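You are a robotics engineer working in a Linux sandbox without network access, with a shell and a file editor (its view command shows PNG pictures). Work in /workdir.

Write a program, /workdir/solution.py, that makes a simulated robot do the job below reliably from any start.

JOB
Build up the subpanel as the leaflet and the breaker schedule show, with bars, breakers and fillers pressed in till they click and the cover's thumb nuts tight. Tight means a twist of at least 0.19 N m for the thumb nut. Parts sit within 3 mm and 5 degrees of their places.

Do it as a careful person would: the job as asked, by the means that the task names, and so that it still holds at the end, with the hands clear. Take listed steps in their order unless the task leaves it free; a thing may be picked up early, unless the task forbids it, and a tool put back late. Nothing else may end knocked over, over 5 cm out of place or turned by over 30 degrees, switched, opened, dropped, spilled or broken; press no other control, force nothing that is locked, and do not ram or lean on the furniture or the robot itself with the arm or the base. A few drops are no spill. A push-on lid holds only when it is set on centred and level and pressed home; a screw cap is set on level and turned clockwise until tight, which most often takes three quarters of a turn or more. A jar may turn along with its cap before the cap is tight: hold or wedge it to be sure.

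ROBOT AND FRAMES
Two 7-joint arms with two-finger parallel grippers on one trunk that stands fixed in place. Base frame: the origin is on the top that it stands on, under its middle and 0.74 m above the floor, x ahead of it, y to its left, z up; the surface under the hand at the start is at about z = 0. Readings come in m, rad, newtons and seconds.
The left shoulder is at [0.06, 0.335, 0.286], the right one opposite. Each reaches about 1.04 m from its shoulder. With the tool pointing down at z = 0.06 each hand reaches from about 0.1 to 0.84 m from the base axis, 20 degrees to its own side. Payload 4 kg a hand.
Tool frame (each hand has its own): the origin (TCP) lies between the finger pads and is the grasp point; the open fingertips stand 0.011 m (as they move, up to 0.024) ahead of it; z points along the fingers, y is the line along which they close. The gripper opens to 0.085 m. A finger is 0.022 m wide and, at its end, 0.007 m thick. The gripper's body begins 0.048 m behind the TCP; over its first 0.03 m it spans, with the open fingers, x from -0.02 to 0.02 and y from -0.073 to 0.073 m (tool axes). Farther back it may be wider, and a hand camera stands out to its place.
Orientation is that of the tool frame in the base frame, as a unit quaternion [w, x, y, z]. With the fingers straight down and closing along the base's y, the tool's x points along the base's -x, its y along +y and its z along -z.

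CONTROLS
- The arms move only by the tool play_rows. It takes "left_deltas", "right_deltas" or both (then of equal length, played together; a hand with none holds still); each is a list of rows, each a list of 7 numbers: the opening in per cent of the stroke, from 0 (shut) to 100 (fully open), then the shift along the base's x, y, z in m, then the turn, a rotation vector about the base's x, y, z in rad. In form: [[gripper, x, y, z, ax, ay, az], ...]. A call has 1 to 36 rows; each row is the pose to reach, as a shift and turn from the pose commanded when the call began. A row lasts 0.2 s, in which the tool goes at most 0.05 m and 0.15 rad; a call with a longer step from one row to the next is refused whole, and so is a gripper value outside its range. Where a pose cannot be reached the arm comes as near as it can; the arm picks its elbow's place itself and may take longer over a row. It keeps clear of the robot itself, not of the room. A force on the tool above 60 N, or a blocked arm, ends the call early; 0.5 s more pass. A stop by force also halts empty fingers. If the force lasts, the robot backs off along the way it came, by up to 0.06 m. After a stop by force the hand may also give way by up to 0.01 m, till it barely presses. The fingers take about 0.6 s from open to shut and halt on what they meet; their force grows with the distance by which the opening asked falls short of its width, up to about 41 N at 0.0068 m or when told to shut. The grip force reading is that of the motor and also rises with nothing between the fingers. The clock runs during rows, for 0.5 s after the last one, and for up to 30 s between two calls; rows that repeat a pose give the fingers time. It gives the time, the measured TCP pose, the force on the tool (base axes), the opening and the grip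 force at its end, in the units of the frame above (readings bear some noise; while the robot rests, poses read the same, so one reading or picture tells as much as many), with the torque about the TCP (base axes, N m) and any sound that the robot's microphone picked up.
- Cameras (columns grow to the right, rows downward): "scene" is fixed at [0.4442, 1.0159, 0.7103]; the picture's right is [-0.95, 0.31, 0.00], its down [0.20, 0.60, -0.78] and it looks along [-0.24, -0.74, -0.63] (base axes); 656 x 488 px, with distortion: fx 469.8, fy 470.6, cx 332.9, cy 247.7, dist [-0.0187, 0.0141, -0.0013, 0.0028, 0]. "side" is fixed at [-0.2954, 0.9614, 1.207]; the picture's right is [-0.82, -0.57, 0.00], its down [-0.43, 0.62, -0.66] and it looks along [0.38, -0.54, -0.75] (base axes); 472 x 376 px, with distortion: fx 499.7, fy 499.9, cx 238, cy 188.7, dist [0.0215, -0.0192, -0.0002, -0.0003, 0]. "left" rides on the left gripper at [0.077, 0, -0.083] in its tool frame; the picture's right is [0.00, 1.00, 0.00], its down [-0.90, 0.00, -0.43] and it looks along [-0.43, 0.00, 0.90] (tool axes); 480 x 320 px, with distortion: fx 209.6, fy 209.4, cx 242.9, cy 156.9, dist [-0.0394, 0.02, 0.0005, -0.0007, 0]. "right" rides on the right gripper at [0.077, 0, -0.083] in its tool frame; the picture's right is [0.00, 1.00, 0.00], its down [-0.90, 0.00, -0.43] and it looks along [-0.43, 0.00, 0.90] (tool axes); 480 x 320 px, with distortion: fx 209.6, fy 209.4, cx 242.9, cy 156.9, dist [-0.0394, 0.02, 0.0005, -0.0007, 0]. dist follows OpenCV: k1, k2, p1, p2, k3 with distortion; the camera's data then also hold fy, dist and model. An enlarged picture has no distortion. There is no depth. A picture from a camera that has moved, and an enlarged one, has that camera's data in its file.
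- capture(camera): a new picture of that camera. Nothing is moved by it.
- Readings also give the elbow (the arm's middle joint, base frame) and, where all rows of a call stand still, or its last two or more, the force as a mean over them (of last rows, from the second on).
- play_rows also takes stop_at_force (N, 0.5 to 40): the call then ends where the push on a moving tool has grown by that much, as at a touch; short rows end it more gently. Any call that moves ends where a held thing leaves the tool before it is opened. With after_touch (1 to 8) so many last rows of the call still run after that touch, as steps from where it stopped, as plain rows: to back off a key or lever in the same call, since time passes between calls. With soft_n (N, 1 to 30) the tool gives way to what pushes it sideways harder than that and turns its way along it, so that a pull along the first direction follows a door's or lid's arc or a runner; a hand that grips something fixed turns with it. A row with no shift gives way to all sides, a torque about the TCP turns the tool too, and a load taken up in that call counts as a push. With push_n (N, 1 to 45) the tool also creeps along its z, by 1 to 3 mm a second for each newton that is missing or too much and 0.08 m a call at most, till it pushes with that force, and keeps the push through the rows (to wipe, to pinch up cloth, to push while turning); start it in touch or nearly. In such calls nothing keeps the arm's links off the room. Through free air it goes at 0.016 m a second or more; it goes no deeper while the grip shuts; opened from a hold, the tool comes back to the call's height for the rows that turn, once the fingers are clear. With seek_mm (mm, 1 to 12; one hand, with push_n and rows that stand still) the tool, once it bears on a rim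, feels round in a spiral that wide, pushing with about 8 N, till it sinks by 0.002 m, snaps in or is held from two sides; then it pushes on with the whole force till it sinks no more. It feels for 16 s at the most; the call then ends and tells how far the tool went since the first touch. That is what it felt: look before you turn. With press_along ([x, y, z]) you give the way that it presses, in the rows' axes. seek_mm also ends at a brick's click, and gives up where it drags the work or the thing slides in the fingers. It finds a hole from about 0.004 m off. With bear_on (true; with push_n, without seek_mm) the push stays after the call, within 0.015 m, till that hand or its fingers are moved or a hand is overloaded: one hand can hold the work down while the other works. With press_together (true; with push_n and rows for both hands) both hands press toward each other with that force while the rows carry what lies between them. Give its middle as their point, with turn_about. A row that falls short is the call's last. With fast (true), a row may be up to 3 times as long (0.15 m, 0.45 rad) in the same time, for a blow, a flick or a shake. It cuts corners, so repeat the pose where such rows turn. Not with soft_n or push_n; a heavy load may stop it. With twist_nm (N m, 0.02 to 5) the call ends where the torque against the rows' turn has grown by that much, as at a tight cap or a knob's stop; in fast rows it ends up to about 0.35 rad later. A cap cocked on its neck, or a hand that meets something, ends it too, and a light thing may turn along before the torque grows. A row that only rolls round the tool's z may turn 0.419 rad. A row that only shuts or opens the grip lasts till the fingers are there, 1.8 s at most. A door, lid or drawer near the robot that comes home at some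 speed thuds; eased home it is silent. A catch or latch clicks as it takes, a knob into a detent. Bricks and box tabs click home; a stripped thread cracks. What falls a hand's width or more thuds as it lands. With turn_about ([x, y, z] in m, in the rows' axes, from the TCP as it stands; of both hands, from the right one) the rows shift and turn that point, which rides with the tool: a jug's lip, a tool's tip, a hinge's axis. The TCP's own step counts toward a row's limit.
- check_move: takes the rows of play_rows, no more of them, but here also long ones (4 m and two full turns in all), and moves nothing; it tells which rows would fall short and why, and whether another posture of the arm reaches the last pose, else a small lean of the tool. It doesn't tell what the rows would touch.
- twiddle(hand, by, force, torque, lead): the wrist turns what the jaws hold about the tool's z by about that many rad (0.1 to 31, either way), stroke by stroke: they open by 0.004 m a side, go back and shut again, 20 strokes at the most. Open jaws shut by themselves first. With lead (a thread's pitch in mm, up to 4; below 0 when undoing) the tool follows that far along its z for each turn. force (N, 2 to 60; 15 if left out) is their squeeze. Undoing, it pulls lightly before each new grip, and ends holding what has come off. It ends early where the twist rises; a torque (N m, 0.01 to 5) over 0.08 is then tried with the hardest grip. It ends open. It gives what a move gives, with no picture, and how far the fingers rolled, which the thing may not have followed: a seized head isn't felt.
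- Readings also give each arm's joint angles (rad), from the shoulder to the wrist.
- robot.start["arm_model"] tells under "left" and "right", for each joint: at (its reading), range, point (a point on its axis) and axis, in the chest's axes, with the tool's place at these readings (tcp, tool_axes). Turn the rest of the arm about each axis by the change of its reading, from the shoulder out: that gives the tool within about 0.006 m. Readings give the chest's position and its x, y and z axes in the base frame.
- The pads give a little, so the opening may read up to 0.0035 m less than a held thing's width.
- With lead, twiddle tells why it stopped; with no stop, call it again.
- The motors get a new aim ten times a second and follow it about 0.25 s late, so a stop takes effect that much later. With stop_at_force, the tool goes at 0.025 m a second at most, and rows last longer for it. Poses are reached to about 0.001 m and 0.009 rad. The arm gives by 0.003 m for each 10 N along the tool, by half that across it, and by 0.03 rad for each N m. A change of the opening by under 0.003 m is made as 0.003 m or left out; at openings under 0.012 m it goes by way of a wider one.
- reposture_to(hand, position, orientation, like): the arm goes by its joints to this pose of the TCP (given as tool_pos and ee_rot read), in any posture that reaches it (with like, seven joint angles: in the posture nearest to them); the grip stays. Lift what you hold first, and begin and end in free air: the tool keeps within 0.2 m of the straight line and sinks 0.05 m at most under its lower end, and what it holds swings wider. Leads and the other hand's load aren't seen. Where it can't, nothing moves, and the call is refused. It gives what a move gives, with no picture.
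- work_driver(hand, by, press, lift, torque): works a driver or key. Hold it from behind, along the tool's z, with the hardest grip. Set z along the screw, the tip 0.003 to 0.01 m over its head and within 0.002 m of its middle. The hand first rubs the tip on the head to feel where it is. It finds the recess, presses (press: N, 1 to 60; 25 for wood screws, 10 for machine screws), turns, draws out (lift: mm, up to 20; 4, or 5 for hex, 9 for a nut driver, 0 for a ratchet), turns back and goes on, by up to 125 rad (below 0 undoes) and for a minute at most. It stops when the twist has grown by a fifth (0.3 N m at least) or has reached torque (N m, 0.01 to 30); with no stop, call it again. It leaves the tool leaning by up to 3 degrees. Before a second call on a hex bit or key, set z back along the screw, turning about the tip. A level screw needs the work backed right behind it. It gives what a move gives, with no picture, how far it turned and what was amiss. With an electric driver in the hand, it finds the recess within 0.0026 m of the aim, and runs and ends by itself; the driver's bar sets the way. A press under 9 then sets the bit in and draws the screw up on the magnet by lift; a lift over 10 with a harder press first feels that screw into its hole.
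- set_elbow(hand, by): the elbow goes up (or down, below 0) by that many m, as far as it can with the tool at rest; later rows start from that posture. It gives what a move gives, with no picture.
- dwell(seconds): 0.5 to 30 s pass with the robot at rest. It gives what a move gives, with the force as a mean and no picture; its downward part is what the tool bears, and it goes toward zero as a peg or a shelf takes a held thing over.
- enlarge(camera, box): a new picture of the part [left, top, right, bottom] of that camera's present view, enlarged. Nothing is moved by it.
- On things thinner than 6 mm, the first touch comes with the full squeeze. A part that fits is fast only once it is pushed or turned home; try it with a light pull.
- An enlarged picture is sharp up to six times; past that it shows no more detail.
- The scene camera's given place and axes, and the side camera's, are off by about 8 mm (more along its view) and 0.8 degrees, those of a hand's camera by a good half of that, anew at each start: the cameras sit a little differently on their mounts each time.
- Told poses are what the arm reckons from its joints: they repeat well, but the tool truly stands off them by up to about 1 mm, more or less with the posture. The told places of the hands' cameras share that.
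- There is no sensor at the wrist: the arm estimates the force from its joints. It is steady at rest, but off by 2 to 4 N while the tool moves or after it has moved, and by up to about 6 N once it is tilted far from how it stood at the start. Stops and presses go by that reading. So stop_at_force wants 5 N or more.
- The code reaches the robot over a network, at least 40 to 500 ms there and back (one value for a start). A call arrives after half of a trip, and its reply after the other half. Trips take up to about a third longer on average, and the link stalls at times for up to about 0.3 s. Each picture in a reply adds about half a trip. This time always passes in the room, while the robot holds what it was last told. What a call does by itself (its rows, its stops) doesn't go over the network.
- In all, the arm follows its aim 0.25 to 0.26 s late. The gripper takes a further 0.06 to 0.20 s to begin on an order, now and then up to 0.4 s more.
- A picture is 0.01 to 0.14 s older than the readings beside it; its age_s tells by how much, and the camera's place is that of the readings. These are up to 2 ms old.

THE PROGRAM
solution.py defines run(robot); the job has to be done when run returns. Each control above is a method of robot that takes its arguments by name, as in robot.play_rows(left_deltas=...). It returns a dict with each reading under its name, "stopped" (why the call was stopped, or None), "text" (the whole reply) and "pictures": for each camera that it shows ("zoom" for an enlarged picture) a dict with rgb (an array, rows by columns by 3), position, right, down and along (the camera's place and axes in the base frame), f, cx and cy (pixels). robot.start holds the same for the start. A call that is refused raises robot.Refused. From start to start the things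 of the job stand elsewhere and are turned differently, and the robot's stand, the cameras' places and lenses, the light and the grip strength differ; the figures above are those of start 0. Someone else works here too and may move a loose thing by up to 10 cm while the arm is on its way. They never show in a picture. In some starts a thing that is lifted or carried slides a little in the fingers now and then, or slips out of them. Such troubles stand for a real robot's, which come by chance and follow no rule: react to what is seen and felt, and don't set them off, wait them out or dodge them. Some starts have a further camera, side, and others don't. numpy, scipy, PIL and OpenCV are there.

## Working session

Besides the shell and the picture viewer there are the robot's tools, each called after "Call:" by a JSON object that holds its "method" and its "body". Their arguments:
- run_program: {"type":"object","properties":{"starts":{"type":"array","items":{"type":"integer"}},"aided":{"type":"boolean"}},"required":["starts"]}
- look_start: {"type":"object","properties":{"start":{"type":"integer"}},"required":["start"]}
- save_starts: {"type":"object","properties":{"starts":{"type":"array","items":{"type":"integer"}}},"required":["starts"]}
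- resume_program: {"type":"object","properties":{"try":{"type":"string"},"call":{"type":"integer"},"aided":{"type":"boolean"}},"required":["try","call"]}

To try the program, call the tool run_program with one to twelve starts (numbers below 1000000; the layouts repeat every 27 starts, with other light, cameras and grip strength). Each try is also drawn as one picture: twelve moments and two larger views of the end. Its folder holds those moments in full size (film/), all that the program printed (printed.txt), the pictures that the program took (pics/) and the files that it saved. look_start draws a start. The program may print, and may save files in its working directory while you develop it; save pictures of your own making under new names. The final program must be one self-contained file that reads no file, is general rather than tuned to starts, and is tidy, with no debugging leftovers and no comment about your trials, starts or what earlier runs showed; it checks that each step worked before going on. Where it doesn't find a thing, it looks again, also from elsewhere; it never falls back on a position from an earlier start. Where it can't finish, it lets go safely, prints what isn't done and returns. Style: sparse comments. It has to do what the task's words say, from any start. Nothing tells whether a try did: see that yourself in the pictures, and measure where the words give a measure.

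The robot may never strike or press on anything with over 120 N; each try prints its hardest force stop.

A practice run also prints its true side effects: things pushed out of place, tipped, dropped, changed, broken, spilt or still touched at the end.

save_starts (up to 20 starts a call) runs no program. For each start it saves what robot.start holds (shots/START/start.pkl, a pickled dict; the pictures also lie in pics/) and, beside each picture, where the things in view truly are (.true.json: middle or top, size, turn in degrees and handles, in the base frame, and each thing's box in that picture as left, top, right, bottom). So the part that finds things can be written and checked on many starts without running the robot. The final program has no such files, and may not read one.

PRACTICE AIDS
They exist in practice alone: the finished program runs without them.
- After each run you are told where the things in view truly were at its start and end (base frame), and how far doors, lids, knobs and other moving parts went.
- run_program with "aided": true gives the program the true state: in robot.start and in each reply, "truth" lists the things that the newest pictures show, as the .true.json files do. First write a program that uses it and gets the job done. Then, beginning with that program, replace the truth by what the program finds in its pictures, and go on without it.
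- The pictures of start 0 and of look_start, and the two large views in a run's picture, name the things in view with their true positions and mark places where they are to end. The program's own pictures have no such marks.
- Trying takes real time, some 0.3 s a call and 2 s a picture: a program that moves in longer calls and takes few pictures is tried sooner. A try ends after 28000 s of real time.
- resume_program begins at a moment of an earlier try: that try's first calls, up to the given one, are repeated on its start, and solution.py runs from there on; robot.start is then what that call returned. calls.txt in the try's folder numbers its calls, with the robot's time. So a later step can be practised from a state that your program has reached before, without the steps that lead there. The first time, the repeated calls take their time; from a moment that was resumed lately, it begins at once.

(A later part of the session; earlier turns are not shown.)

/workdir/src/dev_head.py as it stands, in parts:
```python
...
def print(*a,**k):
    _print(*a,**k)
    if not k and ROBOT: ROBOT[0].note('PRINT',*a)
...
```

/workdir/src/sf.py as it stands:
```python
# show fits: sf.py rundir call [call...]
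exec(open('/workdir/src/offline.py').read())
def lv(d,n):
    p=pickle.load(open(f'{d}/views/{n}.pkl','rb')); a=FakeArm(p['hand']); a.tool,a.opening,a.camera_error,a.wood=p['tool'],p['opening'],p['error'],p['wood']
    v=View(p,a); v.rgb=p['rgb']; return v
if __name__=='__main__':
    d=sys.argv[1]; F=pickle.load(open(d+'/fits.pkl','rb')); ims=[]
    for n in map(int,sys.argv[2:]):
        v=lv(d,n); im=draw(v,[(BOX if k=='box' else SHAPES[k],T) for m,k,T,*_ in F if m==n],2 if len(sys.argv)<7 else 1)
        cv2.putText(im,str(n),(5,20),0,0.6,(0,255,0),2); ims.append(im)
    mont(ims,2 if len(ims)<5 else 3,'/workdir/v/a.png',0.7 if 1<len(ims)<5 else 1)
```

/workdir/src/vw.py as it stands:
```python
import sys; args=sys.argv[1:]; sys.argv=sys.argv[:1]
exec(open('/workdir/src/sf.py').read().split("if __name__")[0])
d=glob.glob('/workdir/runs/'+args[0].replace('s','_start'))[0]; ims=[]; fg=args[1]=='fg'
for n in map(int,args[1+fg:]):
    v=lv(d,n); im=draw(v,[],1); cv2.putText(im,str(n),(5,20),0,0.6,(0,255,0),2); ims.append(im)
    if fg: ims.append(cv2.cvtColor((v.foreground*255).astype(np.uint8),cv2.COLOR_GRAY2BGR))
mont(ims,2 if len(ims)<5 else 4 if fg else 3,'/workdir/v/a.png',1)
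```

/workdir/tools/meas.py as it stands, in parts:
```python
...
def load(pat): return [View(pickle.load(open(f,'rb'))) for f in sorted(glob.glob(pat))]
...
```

```bash
cd /workdir && cat parts/70_build.py parts/35_strays.py
```

```text
# ---------------------------------------------------------------- building up

TIGHT, THREAD = 0.36, 1.0
# How far above its seat a part that has found its way in may come to rest.
REST_GAPS = {'single': 0.0035, 'double': 0.0035, 'bar': 0.0042, 'filler': 0.0043, 'entry': 0.003, 'cover': 0.0018,
             'nut': 0.0085}


class Builder(Handler):
    """Seating the parts, step by step."""

    def look_at_box(self, arm):
        blockers = [(arm.load.part.shape, arm.tool @ arm.load.pose)] if arm.load else []
        view = arm.picture((40, 0, 440, 267))
        arm.box = refit(self.table.built, arm.box, view, BOX_SEEN, BOX_LOST, 0.012, blockers=blockers).pose

    def clicks(self):
        """The latches heard to catch since the last part was done, less those heard to let go."""
        return self.sounds['snap'] - self.sounds['pop']

    def press(self, arm, force, **options):
        self.move(arm, [arm.tool], rest=8, push_n=force, press_along=[0, 0, -1], **options)

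    def press_home(self, arm, clicks):
        """Presses until so many clicks are counted."""
        for force in (35, 45):
            if self.clicks() < clicks:
                self.press(arm, force)

    def lower(self, arm, goal, seek):
        """Lines the held part up over its seat, lowers it and presses it home; tells whether it went in."""
        kind = arm.load.part.kind
        height = max(HOVER - goal[2, 3], 0.045)
        self.reach(arm, arm.box @ goal @ inverse(arm.load.pose), height)
        self.look_at_load(arm)
        if kind != 'cover':
            self.look_at_box(arm)
        tool = arm.box @ goal @ inverse(arm.load.pose)
        aside = arm.box[:3, 0] * MM * (1 if kind in BREAKERS else np.sign(goal[0, 3]) * (kind == 'filler'))
        self.move(arm, [shifted(tool, height * Z + aside)], 0.02, rest=1)
        clicks, snaps, level = self.clicks(), self.sounds['snap'], tool[2, 3] + REST_GAPS[kind]
        if self.feel(arm, [shifted(tool, 0.009 * Z + aside), shifted(tool, 0.007 * Z)]):
            self.feel(arm, [tool], 0.002)
        if seek and arm.tool[2, 3] > level and self.clicks() <= clicks:
            self.press(arm, 10, seek_mm=4)
        inside = arm.tool[2, 3] < level
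        if kind in PRESSES and arm.tool[2, 3] < level + 0.002 * seek:
            self.press_home(arm, clicks + 1)
        elif kind == 'entry' and inside:
            self.press(arm, 15)
        return self.clicks() > clicks or inside and (kind not in BREAKERS or self.sounds['snap'] > snaps)

    def tamp(self, part, seat, clicks):
        """Presses on top of a part in its seat, with empty fingers."""
        for _, (arm, grasp, goal) in ranked(Planner(self, part, seat).ways_in(PRESSES[part.kind]))[:2]:
            hold, arm.grip = inverse(self.table.box) @ goal @ grasp.tool, grasp.width
            try:
                self.reach(arm, arm.box @ hold, 0.06)
                self.look_at_box(arm)
                self.move(arm, [shifted(arm.box @ hold, height * Z) for height in (0.06, 0.03)], 0.02)
                self.feel(arm, [arm.box @ hold])
                self.press_home(arm, clicks)
                arm.set_grip(grasp.width + RELEASE)
                self.rise(arm, 0.06)
                return
            except Trouble as trouble:
                print('Trouble:', trouble)

    def secure(self, part, seat):
        """Presses on the new part, then on its neighbours if a latch has let go; tells whether all have clicked."""
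        own = [(part, seat)] * (part.kind in PRESSES)
        others = sorted(self.latched, key=lambda other: np.linalg.norm(other[1] - seat)) if self.sounds['pop'] else []
        for suspect in own + others + own:
            if self.clicks() < len(own):
                self.tamp(*suspect, len(own))
        return self.clicks() >= len(own)

    def screw_on(self, arm):
        """Turns the nut that stands on its stud till it is tight; one that does not run down is taken off again."""
        load, arm.load, start, turned = arm.load, None, arm.tool, 0
        # A leaning hand rolls askew to the nut, so it takes short strokes.
        leaning = start[2, 2] > -0.999
        for _ in range(100 if leaning else 7):
            reply = arm.call('twiddle', hand=arm.name, by=0.7 if leaning else 30, lead=THREAD, torque=TIGHT)
            turned += reply['fingers rolled']
            arm.set_grip(load.width + PLAY)
            if 'twist' in str(reply['stopped']) and 20 < turned < 60:
                return True
            if 'twist' in str(reply['stopped']) or 'hard' in str(reply['stopped']) or turned > 60:
                break
            tool = shifted(start, -turned / (2 * np.pi) * THREAD * MM * Z)
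            if leaning:
                self.feel(arm, [tool @ pose(turn(-0.35 * Z))], 0.02)
            else:
                self.rise(arm, 0.045)
                self.reach(arm, tool, 0.045)
                self.feel(arm, [tool])
        for _ in range(4):
            reply = arm.call('twiddle', hand=arm.name, by=-30, lead=-THREAD)
            if abs(arm.opening - load.width) < 0.0045:
                arm.load, arm.grip = load._replace(origin=None), 0
                break
            if reply['stopped']:
                break
        return False

    def seat(self, arm, goal):
        """Puts the held part into its seat and makes it fast; goal is that pose in the box."""
        part, built = arm.load.part, self.table.built
        for attempt in range(3):
            if self.lower(arm, goal, seek=attempt > 0) or not self.feel(arm, [shifted(arm.tool, 0.03 * Z)]):
                break
        else:
            raise Trouble(f'the {part.name} does not go into its seat')
        if part.kind == 'nut':
            fast = self.screw_on(arm)
            self.rise(arm)
        else:
            self.let_go(arm)
            self.rise(arm)
            fast = part.kind in PRESSES or self.inspect(arm, part, goal)
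        self.table.built = built.joined(part.shape, goal)
        if not (fast and self.secure(part, goal)):
            self.table.built = built
            raise Trouble(f'the {part.name} is not fast in its seat', apply(arm.box, goal[:3, 3]))
        self.latched += [(part, goal)] * (part.kind in PRESSES)
        self.needed[part.name] -= 1
        self.sounds.clear()

    def inspect(self, arm, part, goal):
        """Whether the part is seen in its seat."""
        T, blockers = arm.box @ goal, [(self.table.built, arm.box)]
        view = arm.close_up(part.shape, T, 0.02)
        found = refit(part.shape, by_label(part.kind, T, [view], blockers), view, (0.001,) * 3 + (0.01,) * 3,
                      (0.005,) * 3 + (0.1,) * 3, 0.008, blockers)
        return found.support > 0.4 and np.abs(apply(found.pose - T, part.shape.corners)).max() < 0.004

    def choose(self, name, seat):
        """The part to move next with its planner, what to do and how; a neighbour in the way goes first."""
        parts = sorted((part for part in self.table.parts if part.name == name),
                       key=lambda part: np.linalg.norm(part.centre - self.table.box[:3, 3]) - (part.pose[2, 2] > 0.97)
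                       - 2 * (part.score < SURE))
        for part in parts:
            planner = Planner(self, part, seat)
            way = planner.next_move(part.pose)
            if way:
                return part, planner, *way
        for part in parts:
            jam = part.centre if Planner(self, part, seat).seatings else apply(self.table.box, seat[:3, 3])
            others = sorted((other for other in self.table.parts if other is not part and other.kind != 'cover'
                             and np.linalg.norm(other.centre - jam) < 0.25),
                            key=lambda other: np.linalg.norm(other.centre - jam))[:5]
            if others and Planner(self, part, seat, others).next_move(part.pose):
                count = next(k for k in range(1, 6) if Planner(self, part, seat, others[:k]).next_move(part.pose))
                for other in others[:count][::-1]:
                    planner = Planner(self, other)
                    way = planner.set_aside(other.pose, lambda T: np.linalg.norm(T[:3, 3] - jam) > 0.25)
                    if way:
                        return other, planner, *way
        if not parts:
            raise Trouble(f'no {name} is seen')
        self.table.forget(parts[0])
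        raise Trouble(f'there is no way to take the {name}', parts[0].centre)

    def bring(self, name, seat):
        """Moves a part of that name until it is fast in the seat."""
        for _ in range(9):
            part, planner, action, move = self.choose(name, seat)
            if action == 'drag':
                self.drag(move.arm, part, move.grasp, move.goal)
                continue
            if action == 'seat' and part.kind == 'cover':
                self.backdrops.pop('cover', None)
                self.reach(move.arm, move.goal @ move.grasp.tool, 0.045)
                self.look_at_box(move.arm)
            self.pick(move.arm, part, move.grasp)
            if action == 'pass':
                _, meeting, grasp = planner.meeting(move.arm, move.grasp)
                self.hand_over(move.arm, meeting, grasp)
                action, move = planner.after_pass(self.other(move.arm), grasp)
            if action == 'seat':
                self.seat(move.arm, inverse(self.table.box) @ move.goal)
                return
            self.set_down(move.arm, move.goal)
        raise Trouble(f'the {name} does not get nearer to its seat')

    def free_hands(self):
        for arm, _ in itertools.product(self.arms, range(3)):
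            try:
                if arm.load:
                    self.put_down(arm)
            except Trouble as trouble:
                print('Trouble:', trouble)

    def find_again(self, name, place, attempt):
        """Looks around place, in the box, on the cover, at what is new on the table, and last over all of it."""
        searches = [lambda: self.search_on('box'), lambda: self.search_on('cover'),
                    lambda: self.take_stock(self.survey(attempt + 2)), self.search_oddities]
        if place is not None:
            self.look_around(place)
            searches[2:2] = self.search_oddities, lambda: self.search(self.arm_for(place), place * (1, 1, 0), 0.1)
        for search in searches:
            if self.missing()[name]:
                search()

    def install(self, name, place):
        """One step of the leaflet, tried again after each trouble unless the same one keeps coming."""
        seat, troubles, look_at = pose(p=np.array(place) * MM), Counter(), None
        self.remember('box', BOX, self.table.box)
        while troubles.total() < 20 and max(troubles.values(), default=0) < 7:
            try:
                self.find_again(name, look_at, troubles.total())
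                self.bring(name, seat)
                return True
            except Trouble as trouble:
                print(f'Trouble with the {name}:', trouble)
                troubles[str(trouble)] += 1
                look_at = trouble.place
                self.free_hands()
        return False


def run(robot):
    builder, open_steps = Builder(robot), list(STEPS)
    try:
        builder.get_bearings()
        while open_steps and builder.install(*open_steps[0]):
            open_steps.pop(0)
    except Trouble as trouble:
        print('Trouble:', trouble)
    builder.free_hands()
    for arm in builder.arms * 2:
        try:
            builder.park(arm)
        except Trouble as trouble:
            print('Trouble:', trouble)
    print('Not done: ' + ', '.join(name for name, _ in open_steps) if open_steps else 'The subpanel is built up.')
# ---------------------------------------------------------------- parts that have fallen

RANDOM = np.random.default_rng(0)
ASPECTS = unit(RANDOM.normal(size=(400, 3))).astype(np.float32)


@lru_cache(None)
def aspects(kind):
    """For each of the ASPECTS, some of the part's edge points seen from there, their tangents and their weight."""
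    shape = SHAPES[kind]
    seen = [shape.visible_edges(shape.centre + 0.3 * direction)[0] for direction in ASPECTS]
    picks = np.array([indices[np.linspace(0, len(indices) - 1, 48).astype(int)] for indices in seen])
    edges = np.concatenate([shape.points[picks] - shape.centre, shape.tangents[picks]], 1)
    return edges.transpose(0, 2, 1).astype(np.float32), np.array([len(indices) for indices in seen])


def edge_evidence(kind, R, centres, view, slopes):
    """How much of the part's edges the view bears out, for each of many poses."""
    edges, weights = aspects(kind)
    to_camera = inverse(view.camera)
    R, centres = (to_camera[:3, :3] @ R).astype(np.float32), apply(to_camera, centres).astype(np.float32)
    aspect = (np.einsum('nij,ni->nj', R, centres) @ ASPECTS.T).argmin(1)
    points, tangents = np.split(R @ edges[aspect], 2, 2)
    points = points + centres[..., None]
    x, y = (points[:, k] / np.maximum(points[:, 2], 0.005) for k in (0, 1))
    angle = np.arctan2(x * tangents[:, 2] - tangents[:, 0], tangents[:, 1] - y * tangents[:, 2])
    u, v = (np.clip(view.focal * w + middle + 0.5, 0, size - 1).astype(int)
            for w, middle, size in zip((x, y), view.middle, view.size))
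    direction = (angle * 8 / np.pi + 16.5).astype(int) % 8
    return slopes.take((direction * view.size[1] + v) * view.size[0] + u).mean(1) * weights[aspect]


def tumbles(kind, count, chance, surface):
    """Random poses, as turns and middles, of a part that has come down where chance is high."""
    shape = SHAPES[kind]
    sides = [resting(kind, up)[:3, :3] for up in ([Z] if kind == 'cover' else (X, Y, Z, Z, -X, -Y, -Z))]
    leans = RANDOM.normal(size=(count, 3)) * RANDOM.choice([0.02, 0.15, 0.4], (count, 1))
    leans[:, 2] = 0
    R = (Rotation.from_rotvec(leans) * Rotation.from_rotvec(RANDOM.uniform(0, 2 * np.pi, (count, 1)) * Z)).as_matrix()
    R = R @ np.array(sides)[RANDOM.integers(len(sides), size=count)]
    cells = np.argwhere(chance > 0)[RANDOM.choice((chance > 0).sum(), count, p=chance[chance > 0] / chance.sum())]
    centres = np.c_[TABLE.low + CELL * cells, np.zeros(count)]
    points = np.tensordot(RANDOM.permutation(shape.points)[:60] - shape.centre, R, (1, 2)) + centres
    centres[:, 2] = (surface[TABLE.cells(points)] - points[..., 2]).max(0)
    return R, centres


def anneal(kind, views, masks, R, centres):
    """Climbs from the best of many poses to where the views show the part's edges within their masks."""
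    shape, tries, middle = SHAPES[kind], 1, centres.mean(0)
    for step, keep in ((4, 1000), (3, 400), (2, 200), (1.3, 80), (0.8, 30), (0.6, 10)):
        scores = np.zeros(len(R))
        for view, mask in zip(views, masks):
            slopes = view.slopes(step * MM * view.focal / np.linalg.norm(view.camera[:3, 3] - middle))
            slopes = np.array([mask * (image - cv2.blur(image, (25, 25)) + 0.9) - 1 for image in slopes])
            slopes[:, [0, -1]] = slopes[..., [0, -1]] = -0.1
            for k in range(0, len(R), 2000):
                scores[k:k + 2000] += edge_evidence(kind, R[k:k + 2000], centres[k:k + 2000], view, slopes)
        best = scores.reshape(-1, tries).argmax(1) + np.arange(0, len(R), tries)
        best, tries = best[np.argsort(-scores[best])], 20
        axes = R[best, :, 2:] if kind == 'nut' else R[best]
        traits = np.c_[centres[best] / 0.008, axes.reshape(len(best), -1)].round()[:20 * keep]
        best = best[np.sort(np.unique(traits, axis=0, return_index=True)[1])[:keep]]
        moves = RANDOM.normal(size=(len(best), tries, 6)) * step * MM * np.sign(np.arange(tries))[:, None]
        moves = moves.reshape(-1, 6)
        R = Rotation.from_rotvec(1.2 * moves[:, 3:] / shape.radius).as_matrix() @ R[best].repeat(tries, 0)
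        centres = centres[best].repeat(tries, 0) + 0.8 * moves[:, :3]
    return [pose(r, centre - r @ shape.centre) for r, centre in zip(R[::tries], centres[::tries])]


def changes(before, after):
    """How surely each pixel has changed since a picture from about the same place."""
    old, new = (cv2.GaussianBlur(view.edge_image[..., :3] / np.float32(FINE), (0, 0), 1) for view in (before, after))
    corners = apply(after.camera, block((-0.1, 0.1), (-0.1, 0.1), [0.33]))
    matrix = cv2.getPerspectiveTransform(*(view.project(corners).astype(np.float32) for view in (before, after)))
    old = cv2.warpPerspective(old, matrix, after.size, borderMode=cv2.BORDER_REPLICATE)
    new = new * np.median(old / new, axis=(0, 1))
    step = np.maximum(new - cv2.dilate(old, disc(1)), cv2.erode(old, disc(1)) - new).max(2)
    return ramp(cv2.GaussianBlur(np.clip(step, 0, 30), (0, 0), 2), 6, 12)


def find_fallen(name, views, masks, table, area):
    """The part in any pose in the area, from views with masks of where it may show, or None."""
    kind = KINDS[name]
    shape = SHAPES[kind]
    chance = np.max([np.prod([view.on_plane(mask, z, 0.5) for view, mask in zip(views, masks)], 0)
                     for z in np.arange(0.008, 0.1, 0.012)], 0) * area
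    if chance.max() < 0.1:
        return None
    surface, fits = table.surface(), []
    R, centres = map(np.concatenate, zip(*(tumbles(kind, 10000, chance.astype(float), surface) for _ in range(12))))
    seats = [table.box @ pose(p=np.array(place) * MM + 0.002 * Z) for step, place in STEPS if step == name]
    for T in anneal(kind, views, masks, R, centres) + [T for T in seats if area[TABLE.cells(T[:3, 3])]]:
        others = neighbours(shape, T, table.things())
        found = fit(shape, T, views, (0.003,) * 3 + (0.1,) * 3, 0.003, blockers=others)
        points = apply(found.pose, shape.points)
        sunk = [other.contains(apply(inverse(at), points), -MM) & (points[:, 2] > 0.008) for other, at in others]
        sunk.append(points[:, 2] < -0.002)
        allowed = np.prod([sample(mask, view.project(points[view.shows(points)])).mean()
                           for view, mask in zip(views, masks) if view.shows(points).any()])
        shown = np.mean([view.shows(points) for view in views]) > 0.5
        fits.append((found.evidence * allowed * shown * (1 - 4 * np.any(sunk, 0).mean()), found))
    merit, found = best_of(fits)
    return Part(kind, name, found.pose, found.support, fallen=True) if merit > 0 and found.support > 0.45 else None
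```

```bash
cd /workdir && grep -n "thud" runs/041_start244/trace.txt runs/041_start244/calls.txt | cut -c1-260; sed -n 395,410p runs/041_start244/calls.txt | cut -c1-260; python3 src/vw.py 041s244 386 387 394 395 404 406 408 410 428
```

```text
runs/041_start244/trace.txt:381:329 736s play r travel<reach<lower p[232.3 124.6 196.9] F[ 1. -0. -1.] w10.0 {'stopped': 'stopped in row 4 (right hand): the held thing left the tool; the commanded pose is now the measured one', 'head pan, tilt': [-0.3, 1.093],
runs/041_start244/trace.txt:470:400 882s play r travel<reach<set_down p[167.3  91.7 127.5] F[ 0. -0. -1.] w0.0 {'stopped': 'stopped in row 14 (right hand): the held thing left the tool; the commanded pose is now the measured one', 'head pan, tilt': [-0.3, 1.09
runs/041_start244/trace.txt:471:401 884s play r set_grip<let_go<travel p[166.9  91.9 127.7] F[ 0. -0. -1.] w82.4 {'head pan, tilt': [-0.3, 1.093], 'heard': 'thud'}
395 869.9 s enlarge
396 871.5 s play_rows
397 875.0 s play_rows
398 876.5 s play_rows
399 878.2 s play_rows
400 881.8 s play_rows
401 883.5 s play_rows
402 889.3 s play_rows
403 890.4 s play_rows
404 890.6 s enlarge
405 896.1 s play_rows
406 896.2 s enlarge
407 904.5 s play_rows
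408 904.7 s enlarge
409 910.2 s play_rows
410 910.4 s enlargeTraceback (most recent call last):
  File "/workdir/src/vw.py", line 5, in <module>
    v=lv(d,n); im=draw(v,[],1); cv2.putText(im,str(n),(5,20),0,0.6,(0,255,0),2); ims.append(im)
  File "<string>", line 4, in lv
FileNotFoundError: [Errno 2] No such file or directory: '/workdir/runs/041_start244/views/386.pkl'
```

```bash
cd /workdir && ls runs/041_start244/views | sort -n | awk -F. '$1>380 && $1<470' | tr '\n' ' '; grep -n "thud" runs/041_start244/trace.txt | sed 's/.*\(heard.*\)/\1/'; python3 - <<'E'
import pickle
L=pickle.load(open('/workdir/runs/041_start244/log.pkl','rb'))
print(type(L),len(L))
for i,e in enumerate(L):
    if 'thud' in str(e): print(i,str(e)[:300]); 
E
sed -n 455,472p runs/041_start244/trace.txt | cut -c1-200
```

```text
387.pkl 395.pkl 404.pkl 406.pkl 408.pkl 410.pkl 416.pkl 418.pkl 420.pkl 422.pkl 424.pkl 426.pkl 428.pkl 431.pkl 433.pkl 435.pkl 437.pkl 439.pkl 442.pkl 444.pkl 446.pkl 448.pkl 450.pkl 456.pkl 461.pkl 463.pkl 465.pkl 467.pkl 469.pkl heard': 'thud', 'stopped in row 4 (right hand)': 'the held thing left the tool; the commanded pose is now the measured one'}
heard': 'thud, thud', 'stopped in row 14 (right hand)': 'the held thing left the tool; the commanded pose is now the measured one'}
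heard': 'thud'}
<class 'list'> 1591
328 ('play_rows', {'right_deltas': [[0.0, 0.007886067498583615, -0.005167511526742052, 0.02953562959584799, 0.00015226136707579183, 0.00032280420250099015, -0.04398199531372477], [0.0, 0.03167289511559215, -0.021608587790208633, 0.02953562959584799, 0.0005976088544113265, 0.0013008899859070393, -0.17984
399 ('play_rows', {'right_deltas': [[0.0, 0.0016001158751238476, 0.008472685283213162, 0.0005996048989899971, 0.07938421553969752, 0.01605065340380849, 0.11109789305961751], [0.0, 0.003181950305463338, 0.016951054126927545, 0.0011978466293700585, 0.1599784785940112, 0.03195080668315641, 0.22133042960581
400 ('play_rows', {'right_deltas': [[96.47058823529413, 0.0, 0.0, 0.0, 0.0, 0.0, 0.0], [96.47058823529413, 0.0, 0.0, 0.0, 0.0, 0.0, 0.0]]}, {'stopped': None, 'text': "time_s: 883.5\nleft_tool_pos: [0.1173, 0.6548, 0.3]\nleft_ee_rot: [0.003, 1.0, 0.001, -0.001]\nleft_wrist_force: [-1.8, 0.3, -1.0]\nleft_
    load moved [-0.1 -0.2  0.7 -0.  -0.5 -0. ] True 
388 856s play r set_down<bring<install p[143.5 -23.7  91. ] F[ 0. -1. -2.] w76.0 {'head pan, tilt': [-0.3, 1.093]}
389 860s play r feel<set_down<bring p[144.2 -23.8  24.3] F[ 1. -2. -2.] w76.0 {'head pan, tilt': [-0.3, 1.093]}
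390 861s play r feel<set_down<bring p[144.1 -23.9  21. ] F[ 1. -2.  0.] w76.0 {'head pan, tilt': [-0.3, 1.093]}
391 862s play r set_grip<let_go<set_down p[144.2 -23.8  21. ] F[ 1. -2. -0.] w82.0 {'head pan, tilt': [-0.3, 1.093]}
392 864s play r rise<set_down<bring p[144.1 -23.9 120.1] F[ 1. -3. -4.] w82.0 {'head pan, tilt': [-0.3, 1.093]}
    choose ('20 A breaker', array([ 0.15, -0.02,  0.01]), 'set down', 'right')
393 870s play r travel<reach<pick p[145.3 -23.5 121.7] F[ 2. -2. -0.] w85.3 {'head pan, tilt': [-0.3, 1.093]}
394 0s chec r can_follow<reach<pick 
395 0s enla r close_up<sight<pick 
    sight 20 A breaker [ 0.5 -0.6 -1.4 -0.  -0.2  0.1] score 1.68 
396 872s play r pick<bring<install p[145.6 -25.   89.7] F[ 0. -1. -2.] w85.3 {'head pan, tilt': [-0.3, 1.093]}
397 875s play r feel<pick<bring p[145.7 -24.7  19.6] F[-1. -1.  0.] w85.3 {'head pan, tilt': [-0.3, 1.093]}
398 876s play r set_grip<close<pick p[145.9 -24.6  20.1] F[-1. -1.  3.] w76.0 {'head pan, tilt': [-0.3, 1.093]}
399 878s play r rise<pick<bring p[146.  -24.9 119.5] F[ 1.  0. -3.] w76.0 {'head pan, tilt': [-0.3, 1.093]}
400 882s play r travel<reach<set_down p[167.3  91.7 127.5] F[ 0. -0. -1.] w0.0 {'stopped': 'stopped in row 14 (right hand): the held thing left the tool; the commanded pose is now the measured one', '
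401 884s play r set_grip<let_go<travel p[166.9  91.9 127.7] F[ 0. -0. -1.] w82.4 {'head pan, tilt': [-0.3, 1.093], 'heard': 'thud'}
    PRINT Trouble with the 20 A breaker: the 20 A breaker slipped out of the fingers
```

```bash
cd /workdir && python3 src/vw.py 041s244 395 404 406 408 410 428; python3 - <<'E'
import pickle
L=pickle.load(open('/workdir/runs/041_start244/log.pkl','rb'))
e=L[399]
import numpy as np
np.set_printoptions(precision=3,suppress=True,linewidth=150)
print(np.array(e[1]['right_deltas']))
print(e[2]['text'])
print(L[400][2]['text'])
E
```

```text
[[0.    0.002 0.008 0.001 0.079 0.016 0.111]
 [0.    0.003 0.017 0.001 0.16  0.032 0.221]
 [0.    0.005 0.025 0.002 0.242 0.048 0.33 ]
 [0.    0.006 0.034 0.002 0.327 0.063 0.438]
 [0.    0.008 0.042 0.003 0.412 0.077 0.544]
 [0.    0.009 0.051 0.004 0.5   0.091 0.649]
 [0.    0.011 0.059 0.004 0.59  0.104 0.753]
 [0.    0.012 0.068 0.005 0.68  0.116 0.856]
 [0.    0.014 0.076 0.005 0.773 0.126 0.956]
 [0.    0.015 0.085 0.006 0.867 0.135 1.056]
 [0.    0.017 0.093 0.006 0.963 0.142 1.155]
 [0.    0.018 0.102 0.007 1.061 0.147 1.252]
 [0.    0.02  0.11  0.008 1.16  0.15  1.347]
 [0.    0.021 0.119 0.008 1.26  0.151 1.442]
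 [0.    0.022 0.127 0.009 1.362 0.149 1.534]
 [0.    0.024 0.135 0.009 1.465 0.145 1.626]
 [0.    0.025 0.144 0.01  1.57  0.136 1.716]
 [0.    0.027 0.152 0.01  1.675 0.125 1.805]
 [0.    0.028 0.16  0.011 1.782 0.109 1.892]
 [0.    0.03  0.169 0.012 1.89  0.09  1.978]
 [0.    0.031 0.177 0.012 1.999 0.066 2.062]
 [0.    0.033 0.185 0.013 2.108 0.036 2.145]
 [0.    0.034 0.193 0.013 2.218 0.003 2.226]]
time_s: 881.8
left_tool_pos: [0.1173, 0.6549, 0.3]
left_ee_rot: [0.003, 1.0, 0.001, -0.001]
left_wrist_force: [-1.9, 0.4, -1.1]
left_ft_torque: [0.01, -0.16, -0.06]
left_grip_width: 0.0853
left_gripper_force: 0.0
left_joint angles: [-0.869, 0.072, 0.574, 1.819, -0.04, 1.269, 1.454]
left_elbow: [0.077, 0.3597, 0.7049]
right_tool_pos: [0.1673, 0.0917, 0.1275]
right_ee_rot: [-0.322, 0.543, 0.738, -0.238]
right_wrist_force: [0.5, -0.1, -1.0]
right_ft_torque: [0.23, 0.15, 0.15]
right_grip_width: 0.0
right_gripper_force: 10.2
right_joint angles: [0.56, 0.962, -0.616, 1.491, -0.213, 1.25, 0.925]
right_elbow: [0.3541, -0.1529, 0.5297]
right joints allow a turn about the tool's z of: [4.712, -3.316]
chest position: [-0.0, -0.0001, 0.2858]
chest axes: [[1.0, 0.0, 0.0], [0.0, 1.0, 0.0], [0.0, 0.0, 1.0]]
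head pan, tilt: [-0.3, 1.093]
heard: thud, thud
stopped in row 14 (right hand): the held thing left the tool; the commanded pose is now the measured one
time_s: 883.5
left_tool_pos: [0.1173, 0.6548, 0.3]
left_ee_rot: [0.003, 1.0, 0.001, -0.001]
left_wrist_force: [-1.8, 0.3, -1.0]
left_mean force: [-1.83, 0.34, -1.0]
left_ft_torque: [0.01, -0.15, -0.07]
left_grip_width: 0.0853
left_gripper_force: 0.2
left_joint angles: [-0.869, 0.072, 0.574, 1.819, -0.04, 1.269, 1.454]
left_elbow: [0.077, 0.3597, 0.7049]
right_tool_pos: [0.1669, 0.0919, 0.1277]
right_ee_rot: [-0.322, 0.544, 0.738, -0.237]
right_wrist_force: [0.0, -0.1, -0.6]
right_mean force: [0.06, -0.14, -0.62]
right_ft_torque: [0.23, 0.05, 0.11]
right_grip_width: 0.0824
right_gripper_force: 0.1
right_joint angles: [0.56, 0.96, -0.616, 1.492, -0.215, 1.248, 0.923]
right_elbow: [0.3532, -0.1529, 0.53]
right joints allow a turn about the tool's z of: [4.712, -3.316]
chest position: [-0.0, -0.0001, 0.2858]
chest axes: [[1.0, 0.0, 0.0], [0.0, 1.0, 0.0], [0.0, 0.0, 1.0]]
head pan, tilt: [-0.3, 1.093]
heard: thud
```

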